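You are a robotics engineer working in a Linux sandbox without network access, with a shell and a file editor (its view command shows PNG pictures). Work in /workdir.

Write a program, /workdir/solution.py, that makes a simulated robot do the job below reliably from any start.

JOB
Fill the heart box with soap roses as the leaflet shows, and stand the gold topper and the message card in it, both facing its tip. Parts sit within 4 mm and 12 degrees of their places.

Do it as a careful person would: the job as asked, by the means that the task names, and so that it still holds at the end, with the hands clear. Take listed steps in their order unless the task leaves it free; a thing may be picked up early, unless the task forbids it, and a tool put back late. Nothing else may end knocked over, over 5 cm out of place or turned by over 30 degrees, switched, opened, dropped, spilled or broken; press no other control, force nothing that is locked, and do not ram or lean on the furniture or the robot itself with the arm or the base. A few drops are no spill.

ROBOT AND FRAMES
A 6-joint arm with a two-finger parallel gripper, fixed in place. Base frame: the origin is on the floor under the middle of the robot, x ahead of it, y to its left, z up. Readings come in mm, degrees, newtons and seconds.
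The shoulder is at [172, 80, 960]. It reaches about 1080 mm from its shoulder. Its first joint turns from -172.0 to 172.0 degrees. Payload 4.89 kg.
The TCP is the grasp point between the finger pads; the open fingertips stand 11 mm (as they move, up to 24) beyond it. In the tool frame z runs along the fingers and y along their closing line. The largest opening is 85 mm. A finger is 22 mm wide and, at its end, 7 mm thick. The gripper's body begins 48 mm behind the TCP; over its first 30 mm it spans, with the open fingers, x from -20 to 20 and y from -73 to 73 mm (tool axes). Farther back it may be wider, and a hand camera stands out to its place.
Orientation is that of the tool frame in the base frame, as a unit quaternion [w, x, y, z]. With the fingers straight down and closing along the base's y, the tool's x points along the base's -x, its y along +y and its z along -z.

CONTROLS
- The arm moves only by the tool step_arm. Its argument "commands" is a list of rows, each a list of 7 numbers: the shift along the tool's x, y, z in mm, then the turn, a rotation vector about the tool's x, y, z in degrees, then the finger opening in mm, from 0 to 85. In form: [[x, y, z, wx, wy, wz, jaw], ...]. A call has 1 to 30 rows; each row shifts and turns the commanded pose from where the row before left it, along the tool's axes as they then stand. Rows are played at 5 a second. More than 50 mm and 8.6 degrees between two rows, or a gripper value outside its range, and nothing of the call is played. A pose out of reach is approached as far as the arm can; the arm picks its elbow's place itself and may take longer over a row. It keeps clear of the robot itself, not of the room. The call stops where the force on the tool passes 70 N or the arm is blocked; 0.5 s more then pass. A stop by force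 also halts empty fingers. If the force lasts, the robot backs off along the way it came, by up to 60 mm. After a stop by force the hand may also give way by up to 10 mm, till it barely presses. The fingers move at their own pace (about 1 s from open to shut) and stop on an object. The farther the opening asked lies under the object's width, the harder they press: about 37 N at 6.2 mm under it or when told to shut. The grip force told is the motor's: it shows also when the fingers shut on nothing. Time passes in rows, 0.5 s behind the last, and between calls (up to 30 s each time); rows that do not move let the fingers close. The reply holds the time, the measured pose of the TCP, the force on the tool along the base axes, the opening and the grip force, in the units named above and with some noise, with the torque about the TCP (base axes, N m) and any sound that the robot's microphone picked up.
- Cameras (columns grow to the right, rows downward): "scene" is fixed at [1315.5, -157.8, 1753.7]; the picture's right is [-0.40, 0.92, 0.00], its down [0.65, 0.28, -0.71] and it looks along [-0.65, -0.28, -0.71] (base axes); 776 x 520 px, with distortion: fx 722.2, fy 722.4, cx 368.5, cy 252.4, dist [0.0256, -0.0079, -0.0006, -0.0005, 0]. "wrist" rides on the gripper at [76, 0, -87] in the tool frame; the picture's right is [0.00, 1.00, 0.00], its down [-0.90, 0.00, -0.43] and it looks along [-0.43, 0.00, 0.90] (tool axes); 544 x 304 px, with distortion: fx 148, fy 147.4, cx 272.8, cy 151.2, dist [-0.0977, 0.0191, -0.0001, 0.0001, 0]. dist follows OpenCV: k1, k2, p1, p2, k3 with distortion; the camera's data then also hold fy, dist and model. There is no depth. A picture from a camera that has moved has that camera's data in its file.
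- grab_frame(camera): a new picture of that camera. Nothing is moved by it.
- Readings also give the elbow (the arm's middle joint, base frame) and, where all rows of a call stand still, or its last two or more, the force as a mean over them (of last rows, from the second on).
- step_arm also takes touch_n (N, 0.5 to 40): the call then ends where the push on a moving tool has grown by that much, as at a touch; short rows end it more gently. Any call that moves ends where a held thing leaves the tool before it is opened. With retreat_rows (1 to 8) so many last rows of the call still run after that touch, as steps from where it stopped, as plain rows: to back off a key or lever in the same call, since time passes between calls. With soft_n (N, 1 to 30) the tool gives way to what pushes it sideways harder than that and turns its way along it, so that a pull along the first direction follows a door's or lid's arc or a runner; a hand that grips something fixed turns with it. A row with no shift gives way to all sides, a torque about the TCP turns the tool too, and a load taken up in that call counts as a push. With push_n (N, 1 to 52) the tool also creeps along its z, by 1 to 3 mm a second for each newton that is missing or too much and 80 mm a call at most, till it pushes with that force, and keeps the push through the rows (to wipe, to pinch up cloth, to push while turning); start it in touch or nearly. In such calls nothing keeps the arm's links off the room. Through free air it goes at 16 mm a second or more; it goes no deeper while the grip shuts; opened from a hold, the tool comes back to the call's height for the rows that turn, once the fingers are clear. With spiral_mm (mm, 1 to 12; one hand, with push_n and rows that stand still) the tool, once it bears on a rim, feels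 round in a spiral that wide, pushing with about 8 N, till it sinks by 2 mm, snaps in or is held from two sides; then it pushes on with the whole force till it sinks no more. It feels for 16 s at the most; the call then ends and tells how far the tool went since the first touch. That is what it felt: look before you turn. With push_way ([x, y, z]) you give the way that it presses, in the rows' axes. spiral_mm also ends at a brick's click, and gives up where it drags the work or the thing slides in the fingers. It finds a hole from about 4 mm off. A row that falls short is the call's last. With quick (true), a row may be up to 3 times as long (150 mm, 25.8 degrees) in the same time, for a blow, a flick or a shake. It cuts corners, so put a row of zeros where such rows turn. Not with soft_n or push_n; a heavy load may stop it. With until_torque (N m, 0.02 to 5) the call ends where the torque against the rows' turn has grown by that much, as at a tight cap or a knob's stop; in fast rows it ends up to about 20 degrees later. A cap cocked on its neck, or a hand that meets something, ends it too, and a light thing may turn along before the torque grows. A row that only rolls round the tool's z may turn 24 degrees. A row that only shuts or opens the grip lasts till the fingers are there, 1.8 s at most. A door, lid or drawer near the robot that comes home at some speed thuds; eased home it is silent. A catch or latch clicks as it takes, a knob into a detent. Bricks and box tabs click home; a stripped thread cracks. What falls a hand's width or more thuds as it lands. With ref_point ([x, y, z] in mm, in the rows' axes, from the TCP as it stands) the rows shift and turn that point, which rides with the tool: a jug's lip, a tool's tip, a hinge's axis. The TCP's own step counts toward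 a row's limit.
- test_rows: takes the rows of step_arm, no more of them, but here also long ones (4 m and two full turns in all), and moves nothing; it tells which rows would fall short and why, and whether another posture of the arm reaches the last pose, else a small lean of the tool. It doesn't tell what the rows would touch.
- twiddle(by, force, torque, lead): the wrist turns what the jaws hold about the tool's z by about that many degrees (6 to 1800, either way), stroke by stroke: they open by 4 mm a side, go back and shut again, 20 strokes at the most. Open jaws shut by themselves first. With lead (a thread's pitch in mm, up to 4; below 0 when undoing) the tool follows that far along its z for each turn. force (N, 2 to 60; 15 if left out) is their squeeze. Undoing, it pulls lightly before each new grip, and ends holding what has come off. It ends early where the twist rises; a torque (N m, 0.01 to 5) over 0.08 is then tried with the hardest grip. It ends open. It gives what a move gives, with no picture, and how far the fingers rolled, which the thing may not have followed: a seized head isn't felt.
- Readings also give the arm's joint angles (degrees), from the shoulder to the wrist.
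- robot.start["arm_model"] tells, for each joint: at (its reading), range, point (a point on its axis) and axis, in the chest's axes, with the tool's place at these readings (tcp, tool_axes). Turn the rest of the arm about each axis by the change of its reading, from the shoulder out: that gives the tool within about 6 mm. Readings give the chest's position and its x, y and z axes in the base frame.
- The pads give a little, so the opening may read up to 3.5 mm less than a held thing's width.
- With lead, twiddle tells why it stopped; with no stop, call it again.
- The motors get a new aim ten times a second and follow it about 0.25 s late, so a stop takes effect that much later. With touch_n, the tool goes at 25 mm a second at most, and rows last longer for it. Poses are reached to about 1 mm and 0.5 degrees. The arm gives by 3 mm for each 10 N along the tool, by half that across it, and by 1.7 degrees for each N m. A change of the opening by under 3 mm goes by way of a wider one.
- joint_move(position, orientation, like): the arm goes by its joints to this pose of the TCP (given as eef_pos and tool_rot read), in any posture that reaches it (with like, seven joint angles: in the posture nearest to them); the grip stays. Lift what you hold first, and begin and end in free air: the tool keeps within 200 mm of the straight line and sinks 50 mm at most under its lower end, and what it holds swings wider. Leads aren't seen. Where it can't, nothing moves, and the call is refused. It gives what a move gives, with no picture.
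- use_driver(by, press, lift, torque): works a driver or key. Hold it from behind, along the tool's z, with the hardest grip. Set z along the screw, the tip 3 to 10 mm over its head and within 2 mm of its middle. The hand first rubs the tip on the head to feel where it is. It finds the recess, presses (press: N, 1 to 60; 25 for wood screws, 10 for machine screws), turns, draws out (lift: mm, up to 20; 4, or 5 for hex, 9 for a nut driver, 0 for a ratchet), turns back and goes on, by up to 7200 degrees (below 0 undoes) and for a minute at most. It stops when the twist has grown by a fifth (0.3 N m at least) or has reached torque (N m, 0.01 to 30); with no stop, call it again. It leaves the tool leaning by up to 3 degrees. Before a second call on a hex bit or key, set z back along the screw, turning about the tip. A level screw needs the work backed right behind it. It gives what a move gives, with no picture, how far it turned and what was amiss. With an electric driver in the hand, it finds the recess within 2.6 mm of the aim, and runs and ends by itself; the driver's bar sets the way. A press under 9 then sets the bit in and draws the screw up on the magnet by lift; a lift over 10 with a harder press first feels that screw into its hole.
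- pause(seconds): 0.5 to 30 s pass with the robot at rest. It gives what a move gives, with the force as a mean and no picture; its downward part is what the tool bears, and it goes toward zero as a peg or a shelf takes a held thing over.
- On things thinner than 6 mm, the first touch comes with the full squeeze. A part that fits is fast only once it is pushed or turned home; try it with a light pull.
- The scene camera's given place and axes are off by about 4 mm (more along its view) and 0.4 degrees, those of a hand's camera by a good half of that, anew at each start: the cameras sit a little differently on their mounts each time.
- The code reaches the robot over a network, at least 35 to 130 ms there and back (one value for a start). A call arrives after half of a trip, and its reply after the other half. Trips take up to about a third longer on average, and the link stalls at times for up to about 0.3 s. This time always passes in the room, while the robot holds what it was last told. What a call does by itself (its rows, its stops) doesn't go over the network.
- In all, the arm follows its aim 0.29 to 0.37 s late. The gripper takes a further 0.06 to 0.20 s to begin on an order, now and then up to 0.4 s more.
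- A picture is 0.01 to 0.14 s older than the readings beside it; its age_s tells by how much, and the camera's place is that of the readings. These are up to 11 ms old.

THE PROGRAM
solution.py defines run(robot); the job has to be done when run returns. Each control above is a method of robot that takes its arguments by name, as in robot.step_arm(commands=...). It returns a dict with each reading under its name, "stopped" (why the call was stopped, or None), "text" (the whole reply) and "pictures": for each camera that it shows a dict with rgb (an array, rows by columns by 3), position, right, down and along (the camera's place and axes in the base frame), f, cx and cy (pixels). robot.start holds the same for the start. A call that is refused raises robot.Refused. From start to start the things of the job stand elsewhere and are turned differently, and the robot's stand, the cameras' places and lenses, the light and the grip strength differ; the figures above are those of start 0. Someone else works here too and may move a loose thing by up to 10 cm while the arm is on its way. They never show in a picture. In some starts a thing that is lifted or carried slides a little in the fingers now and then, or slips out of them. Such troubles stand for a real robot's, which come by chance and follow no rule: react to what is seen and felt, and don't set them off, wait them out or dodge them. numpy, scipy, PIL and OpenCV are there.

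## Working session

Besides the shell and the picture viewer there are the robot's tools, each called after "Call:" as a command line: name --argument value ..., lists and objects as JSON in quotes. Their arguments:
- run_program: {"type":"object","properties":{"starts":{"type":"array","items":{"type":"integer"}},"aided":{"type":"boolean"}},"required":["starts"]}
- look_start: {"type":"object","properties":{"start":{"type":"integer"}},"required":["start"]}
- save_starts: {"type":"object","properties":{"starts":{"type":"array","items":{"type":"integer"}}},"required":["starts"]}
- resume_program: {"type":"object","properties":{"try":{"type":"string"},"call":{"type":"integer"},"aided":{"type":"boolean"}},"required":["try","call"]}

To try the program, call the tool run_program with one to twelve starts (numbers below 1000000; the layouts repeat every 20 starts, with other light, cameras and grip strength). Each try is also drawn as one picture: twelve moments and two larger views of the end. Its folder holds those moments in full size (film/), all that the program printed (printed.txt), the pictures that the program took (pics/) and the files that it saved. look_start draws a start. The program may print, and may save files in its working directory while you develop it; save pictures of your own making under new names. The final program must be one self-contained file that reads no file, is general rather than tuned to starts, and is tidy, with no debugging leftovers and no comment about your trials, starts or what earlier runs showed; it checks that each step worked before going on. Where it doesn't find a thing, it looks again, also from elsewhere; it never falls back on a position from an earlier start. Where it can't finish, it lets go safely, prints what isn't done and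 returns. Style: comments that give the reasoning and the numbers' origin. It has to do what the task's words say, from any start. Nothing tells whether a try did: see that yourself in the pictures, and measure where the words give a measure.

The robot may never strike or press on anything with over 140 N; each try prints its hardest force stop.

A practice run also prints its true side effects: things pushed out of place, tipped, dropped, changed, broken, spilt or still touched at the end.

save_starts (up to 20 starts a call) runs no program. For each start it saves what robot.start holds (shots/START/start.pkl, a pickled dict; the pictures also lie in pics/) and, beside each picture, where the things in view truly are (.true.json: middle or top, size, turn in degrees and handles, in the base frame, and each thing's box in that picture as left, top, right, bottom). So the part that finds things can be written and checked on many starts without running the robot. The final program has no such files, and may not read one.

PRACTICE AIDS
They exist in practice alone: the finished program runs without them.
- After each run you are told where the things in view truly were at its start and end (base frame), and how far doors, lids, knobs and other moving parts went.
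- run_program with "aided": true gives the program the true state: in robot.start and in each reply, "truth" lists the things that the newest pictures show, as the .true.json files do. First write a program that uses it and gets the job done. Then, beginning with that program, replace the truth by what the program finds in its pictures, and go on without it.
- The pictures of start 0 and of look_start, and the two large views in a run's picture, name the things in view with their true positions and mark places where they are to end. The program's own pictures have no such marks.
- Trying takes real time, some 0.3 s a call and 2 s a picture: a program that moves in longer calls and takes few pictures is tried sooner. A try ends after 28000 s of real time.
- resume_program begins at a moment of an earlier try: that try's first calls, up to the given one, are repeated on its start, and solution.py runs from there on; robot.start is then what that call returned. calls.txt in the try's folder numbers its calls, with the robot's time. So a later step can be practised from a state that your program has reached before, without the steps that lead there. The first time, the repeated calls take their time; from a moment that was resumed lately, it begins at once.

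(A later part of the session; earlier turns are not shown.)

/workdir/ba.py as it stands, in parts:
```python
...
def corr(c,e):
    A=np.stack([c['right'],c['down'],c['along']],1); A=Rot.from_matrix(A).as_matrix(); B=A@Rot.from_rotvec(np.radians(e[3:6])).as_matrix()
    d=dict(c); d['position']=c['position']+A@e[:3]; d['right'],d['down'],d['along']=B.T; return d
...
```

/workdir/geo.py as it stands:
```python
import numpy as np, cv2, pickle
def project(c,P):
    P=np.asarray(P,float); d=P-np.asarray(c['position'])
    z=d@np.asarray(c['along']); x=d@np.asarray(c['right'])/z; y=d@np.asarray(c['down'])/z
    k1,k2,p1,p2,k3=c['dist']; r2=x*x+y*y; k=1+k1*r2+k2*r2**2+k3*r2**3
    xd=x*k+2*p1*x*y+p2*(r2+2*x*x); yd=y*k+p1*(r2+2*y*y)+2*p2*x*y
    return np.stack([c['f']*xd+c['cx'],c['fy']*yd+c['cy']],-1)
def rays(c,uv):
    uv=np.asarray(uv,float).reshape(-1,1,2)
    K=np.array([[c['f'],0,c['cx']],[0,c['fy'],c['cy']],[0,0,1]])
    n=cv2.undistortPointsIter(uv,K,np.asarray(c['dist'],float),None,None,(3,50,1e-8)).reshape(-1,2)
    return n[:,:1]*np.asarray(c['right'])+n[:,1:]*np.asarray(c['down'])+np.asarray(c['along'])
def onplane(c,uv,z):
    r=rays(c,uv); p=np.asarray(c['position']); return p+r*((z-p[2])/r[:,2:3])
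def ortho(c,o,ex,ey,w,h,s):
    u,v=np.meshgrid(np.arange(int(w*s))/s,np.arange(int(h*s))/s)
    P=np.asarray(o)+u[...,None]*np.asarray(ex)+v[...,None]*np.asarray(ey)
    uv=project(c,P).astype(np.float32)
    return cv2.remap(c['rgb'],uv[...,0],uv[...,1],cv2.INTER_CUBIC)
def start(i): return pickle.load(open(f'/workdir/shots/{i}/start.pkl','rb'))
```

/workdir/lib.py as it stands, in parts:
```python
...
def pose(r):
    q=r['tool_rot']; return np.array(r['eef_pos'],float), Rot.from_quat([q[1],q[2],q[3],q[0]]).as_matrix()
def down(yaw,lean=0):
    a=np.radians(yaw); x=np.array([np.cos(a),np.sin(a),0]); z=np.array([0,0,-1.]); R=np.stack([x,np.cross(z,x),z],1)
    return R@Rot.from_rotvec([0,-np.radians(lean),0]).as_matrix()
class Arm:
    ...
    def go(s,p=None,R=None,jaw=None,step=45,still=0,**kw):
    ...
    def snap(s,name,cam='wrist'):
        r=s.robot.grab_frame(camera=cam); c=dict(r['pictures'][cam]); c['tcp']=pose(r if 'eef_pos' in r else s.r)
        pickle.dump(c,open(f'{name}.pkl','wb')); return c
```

View /workdir/v/a.png

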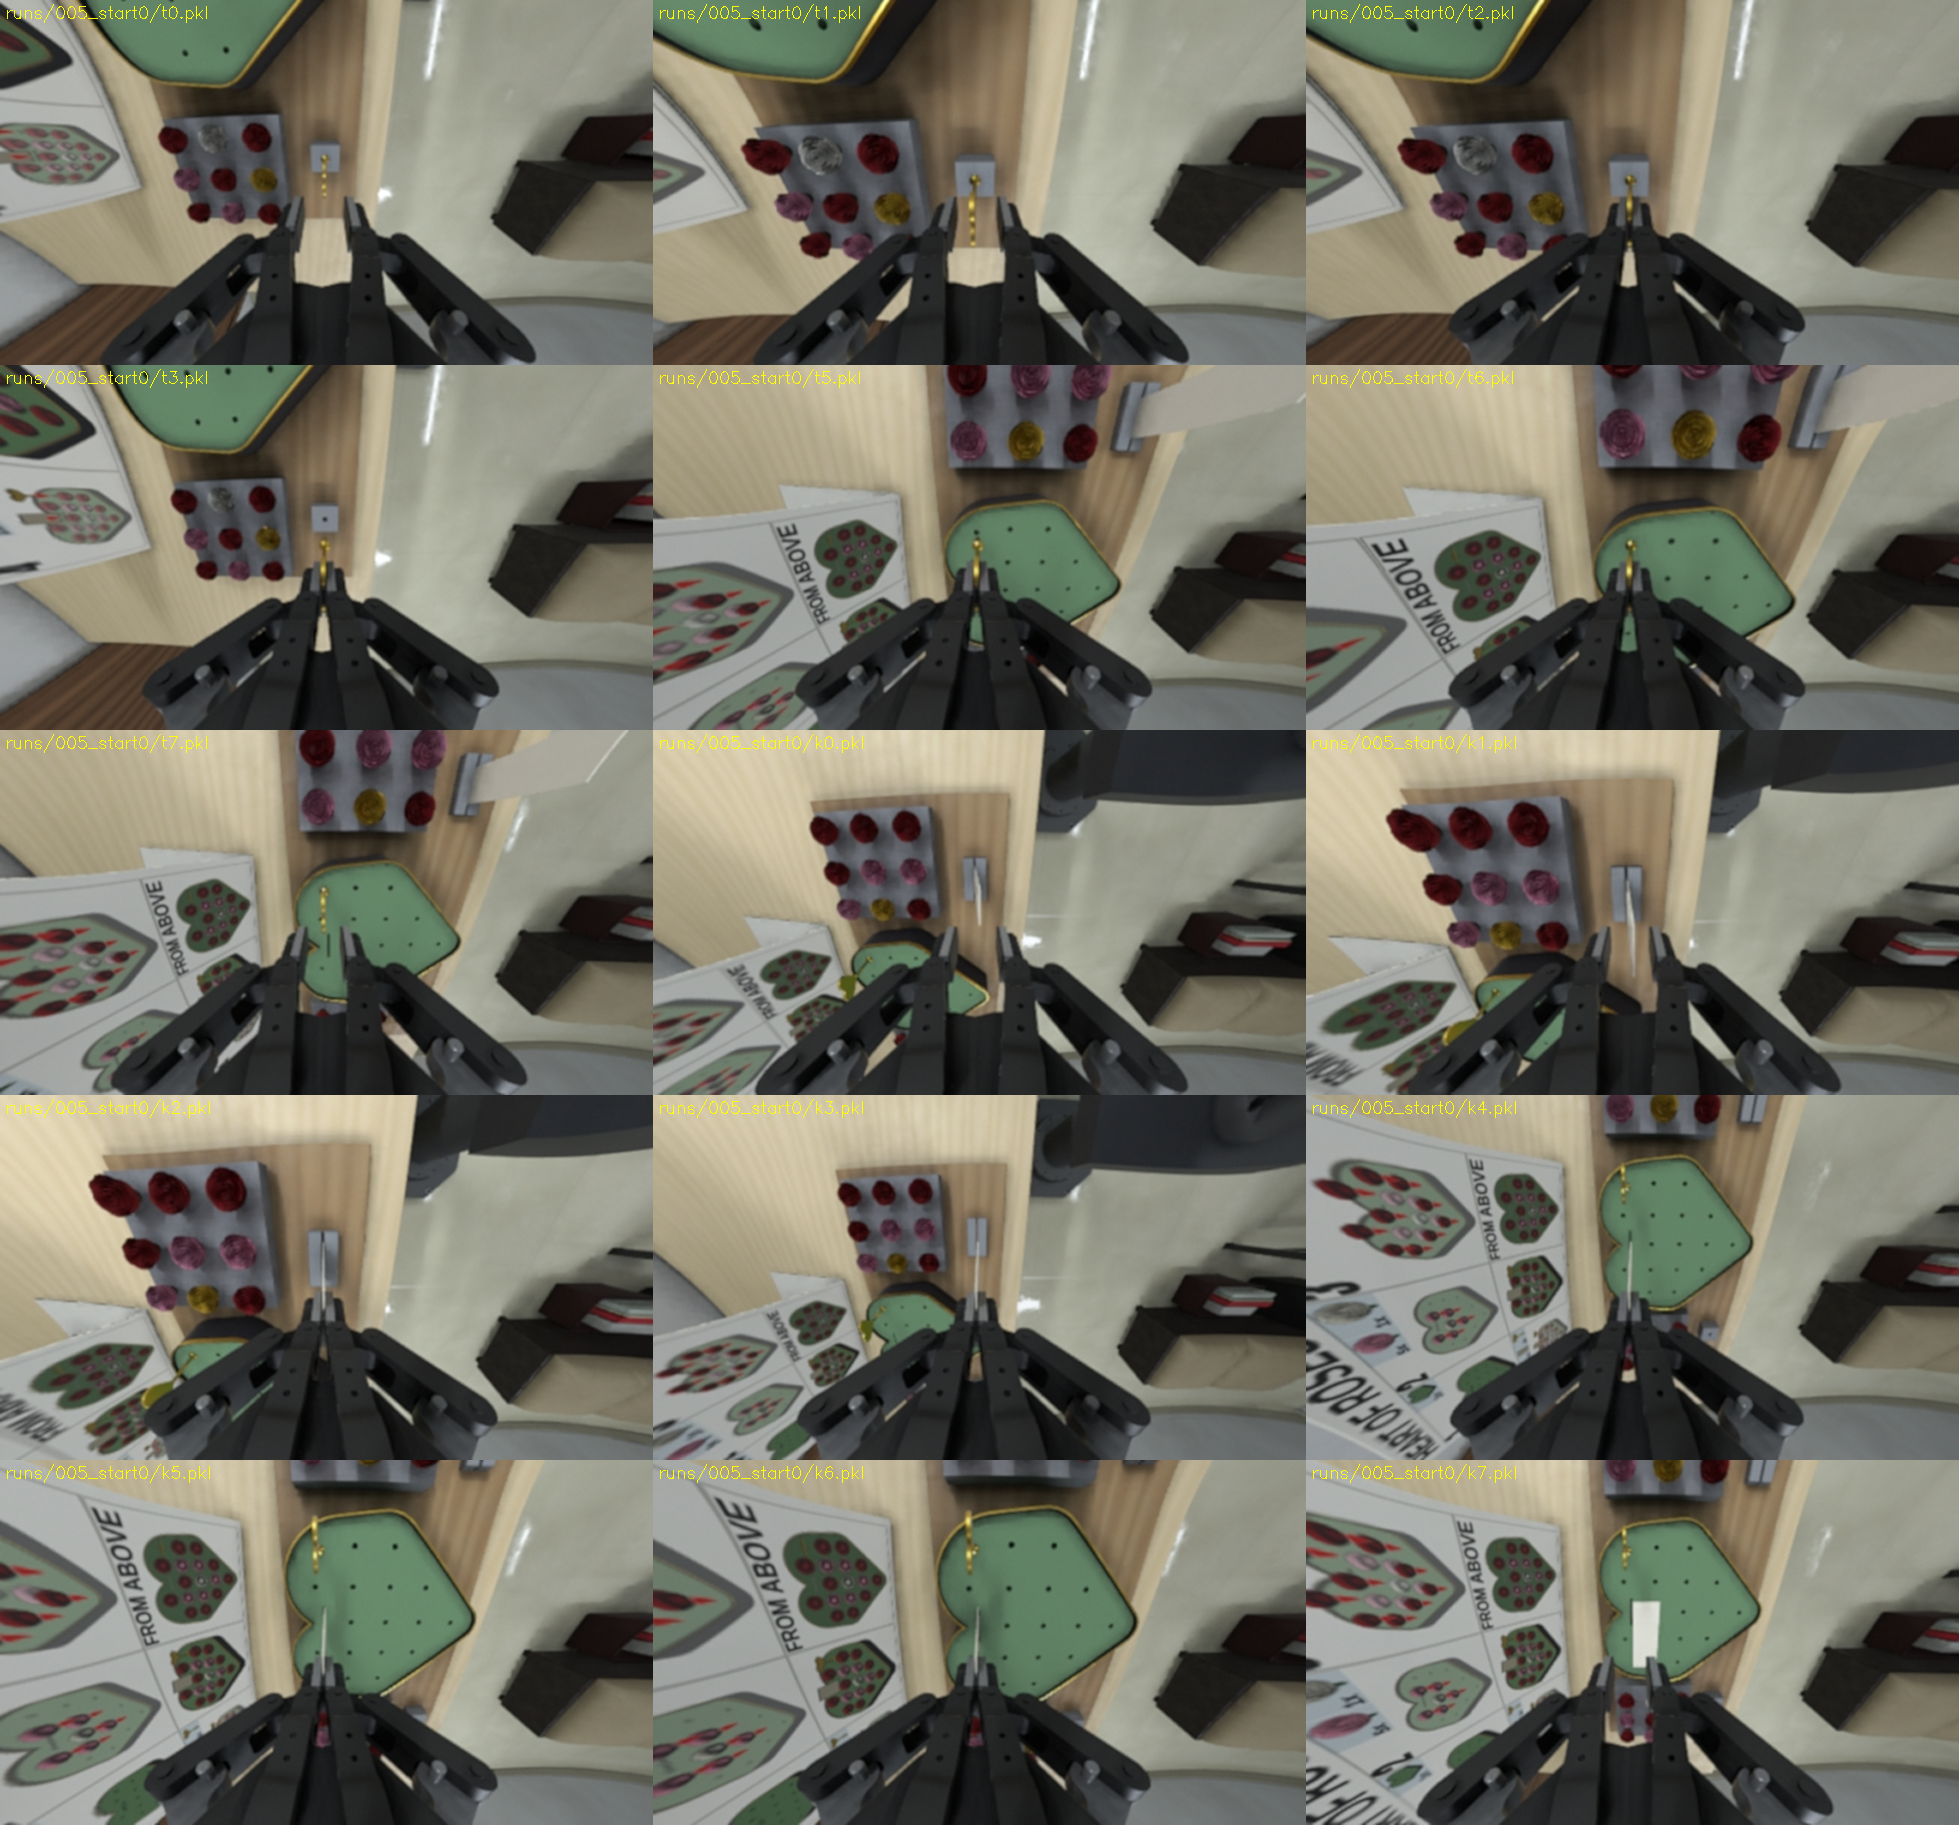

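```bash
cd /workdir; cat > t.py <<'E'
from ba import *
e=np.load('e0.npy'); R5='runs/005_start0/'
ims=[]
for n in ['k0','k1','k2','k3','k4','k5','k6','t3','t5','t0']:
    c=corr(pickle.load(open(R5+n+'.pkl','rb')),e); p,Rm=c['tcp']
    im=cv2.resize(c['rgb'][100:220,248:296,::-1],None,fx=4,fy=4,interpolation=cv2.INTER_CUBIC)
    im2=im.copy()
    pts=[(p+Rm@[x,0,z],(0,0,255)) for x in (-20,20) for z in (118,60,30)]+[([510.3+x,-568.4,794],(255,0,0)) for x in (-23,23)]
    for P,col in pts:
        u=(project(c,P)-[248,100]+.5)*4-.5; cv2.circle(im2,tuple(np.int32(u*16)),24,col,-1,cv2.LINE_AA,4)
    ims.append(np.vstack([im,im2]))
a=np.hstack(ims)
b=[]
for n in ['ks3','ks4','ts3','ts4','ks7']:
    c=pickle.load(open(R5+n+'.pkl','rb')); p,Rm=c['tcp']; u=project(c,p-[0,0,60 if n!='ks7' else 160]).astype(int)
    b.append(cv2.resize(c['rgb'][u[1]-64:u[1]+64,u[0]-48:u[0]+48,::-1],None,fx=4,fy=4,interpolation=cv2.INTER_CUBIC))
cv2.imwrite('v/a.png',np.vstack([a,np.hstack(b)]))
E
python3 t.py
```

```text
(no output)
```

View /workdir/v/a.png

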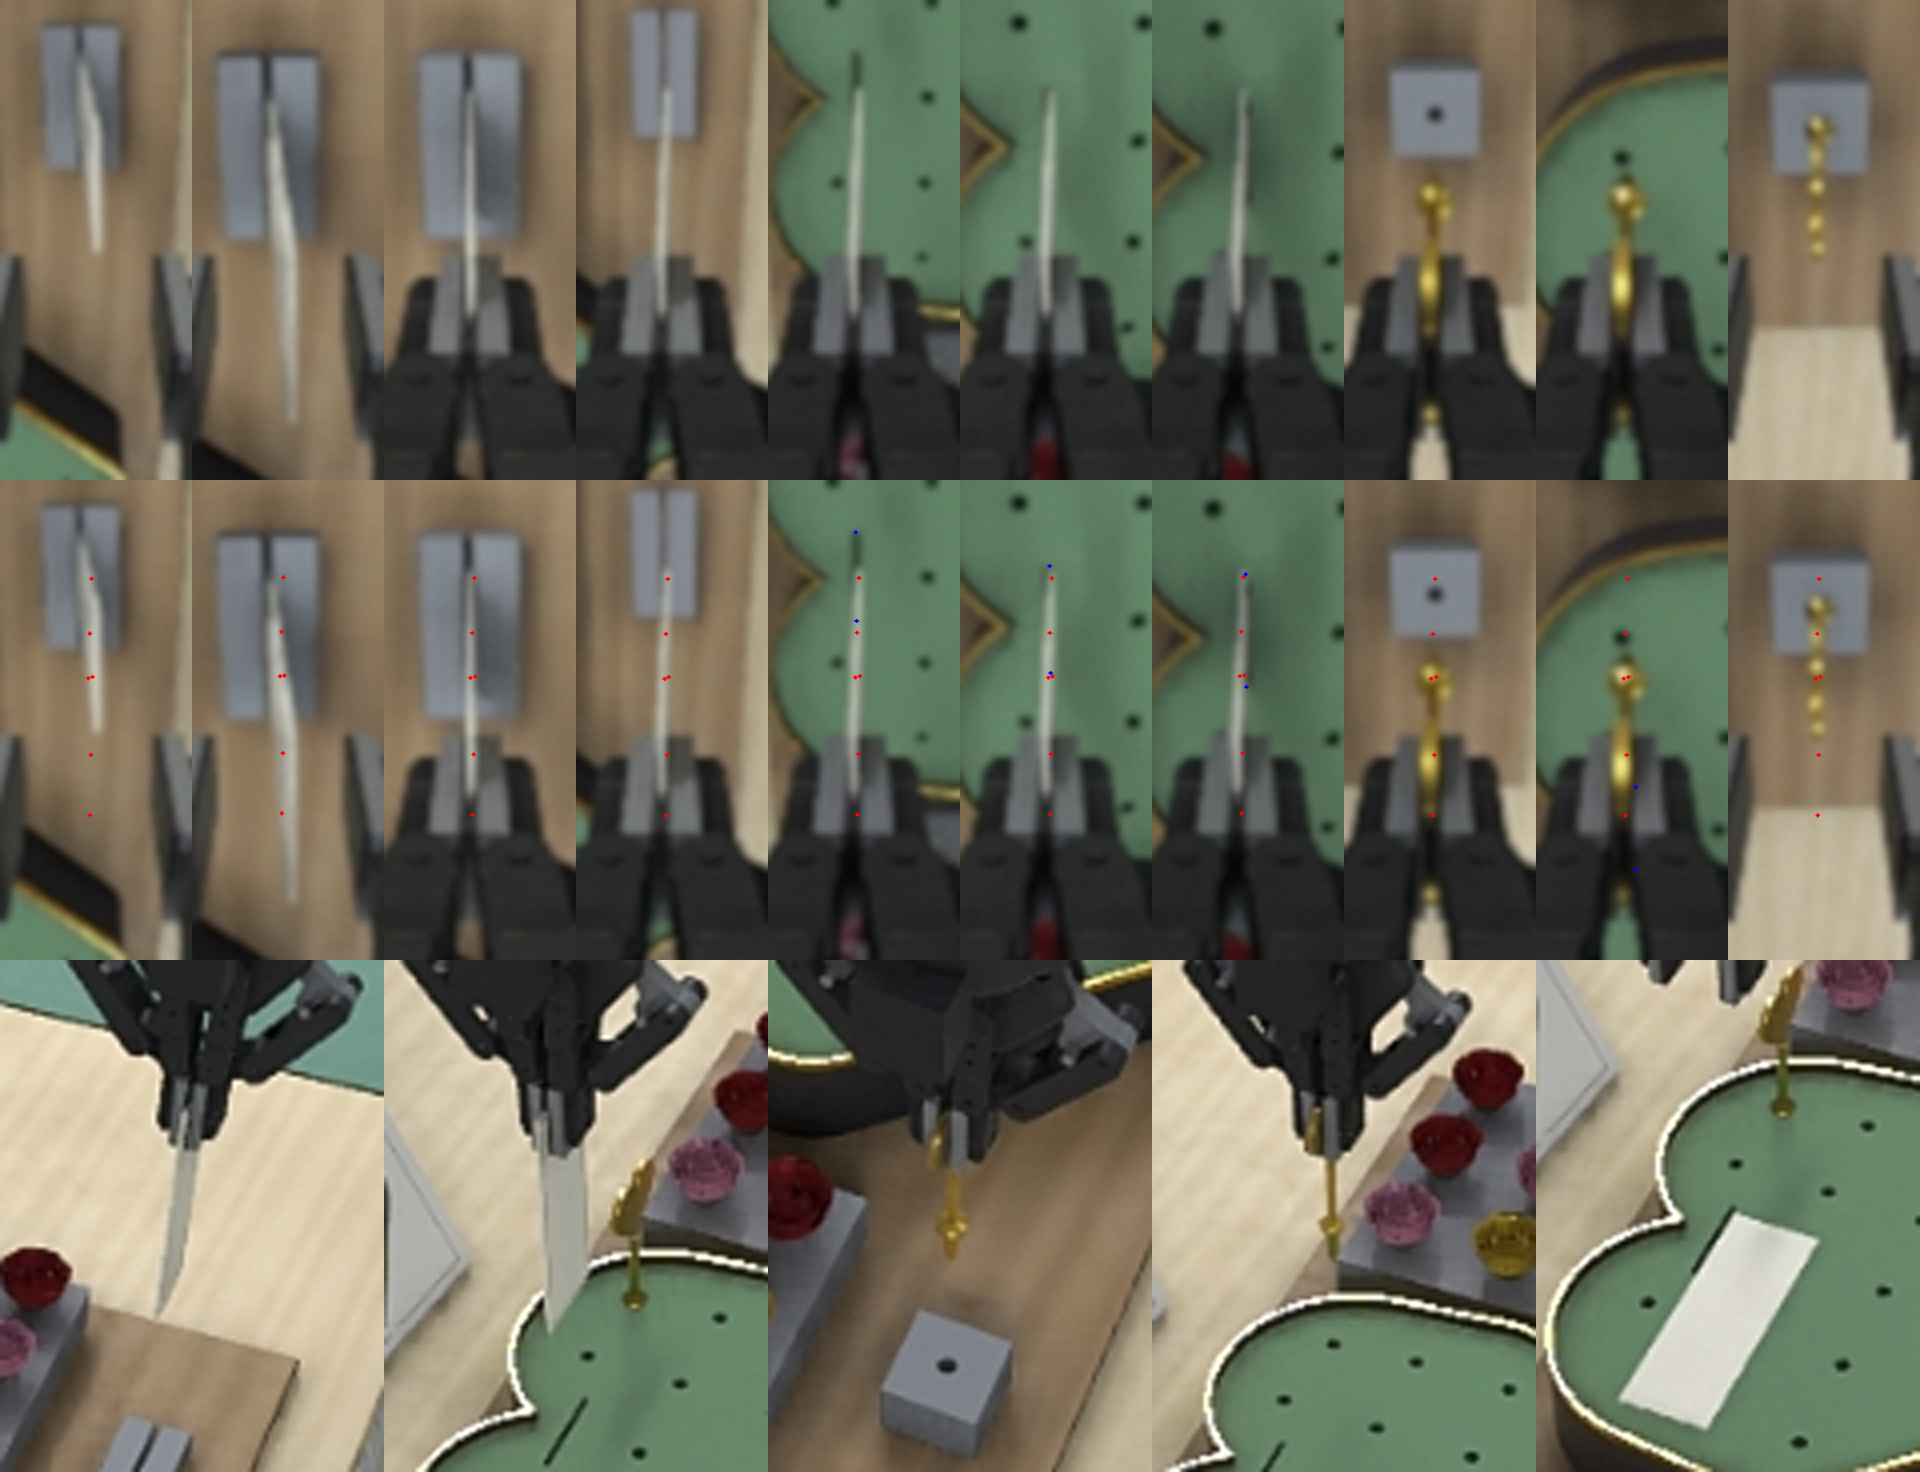

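```bash
cd /workdir; cat lib.py > solution.py; cat >> solution.py <<'E'
def things(a):
    t=a.r['truth']; return t['things'] if isinstance(t,dict) else t
def near(a,p):
    T=things(a); t=min(T,key=lambda t:np.linalg.norm(np.array(t['centre'])-p)); return t
def fine(a,p,R,tol=.4,n=4):
    p=np.array(p,float); a.go(p,R,step=30)
    for k in range(n):
        pm,Rm=pose(a.r); e=p-pm
        if np.hypot(*e[:2])<tol: break
        a.go(a.p+e)
def run(robot):
    a=Arm(robot)
    a.go([510,-450,1000],down(135))
    T=[t for t in (robot.start['truth']['things'] if isinstance(robot.start['truth'],dict) else robot.start['truth'])]
    plan=[('white',0,0)]+[('pink',x,y) for x,y in [(-1,-1),(1,-1),(-1,0),(1,0),(0,1)]]+[('red',x,y) for x,y in [(-1,-2),(1,-2),(-2,-1),(0,-1),(2,-1),(-2,0),(2,0),(-1,1),(1,1),(0,2)]]
    for i,(col,x,y) in enumerate(plan):
        t=[t for t in T if col in t['name']][0]; T.remove(t); p=np.array(t['centre'])+[0,0,26]
        R=down(135,12 if np.hypot(p[0]-60,p[1])>900 else 0); h=np.array([510.3+47*x,-485.2+47*y,822])
        print('ROSE',i,col,p,h)
        a.go(p+[0,0,90],R,jaw=46); fine(a,p+[0,0,26],R); fine(a,p,R,n=1)
        a.go(jaw=31,still=2); g=pose(a.r)[0]-p
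        a.go(a.p+[0,0,90],step=30); a.go(h+[0,0,70]); fine(a,h+g*[1,1,0]+[0,0,28],R)
        a.snap(f'r{i}'); a.go(); t=near(a,a.p-[0,0,25]); print('HELD',i,(np.array(t['centre'])-pose(a.r)[0]+g).round(1),t['tilt'],a.r['gripper_width'],a.r['grip_force'])
        a.go(a.p-[0,0,34],step=10,touch_n=6); print('SEAT',i,(pose(a.r)[0]-h-g).round(1))
        a.go(jaw=44,still=1); a.go(a.p+[0,0,70])
    R=down(180)
    for name,p,h,up in [('top',[735,-380,848],[420.3,-573.2,868],30),('card',[286,-380,868],[510.3,-568.4,888],32)]:
        p=np.array(p,float); h=np.array(h); print('PART',name)
        a.go(p+[0,0,110],R,jaw=30); fine(a,p+[0,0,20],R); fine(a,p,R); a.snap(name+'0'); a.go(jaw=0,still=3); g=pose(a.r)[0]-p
        a.go(a.p+[0,0,140],step=30); a.snap(name+'1'); a.go(h+[0,0,120]); fine(a,h+g*[1,1,0]+[0,0,up],R,tol=.3); a.snap(name+'2')
        a.go(a.p-[0,0,45],step=10,touch_n=6); print('SEAT',name,(pose(a.r)[0]-h-g).round(1)); a.snap(name+'3')
        a.go(jaw=25,still=1); a.go(a.p+[0,0,70])
    a.go([510,-450,1000],down(135)); a.snap('end')
E
```

```text
(no output)
```

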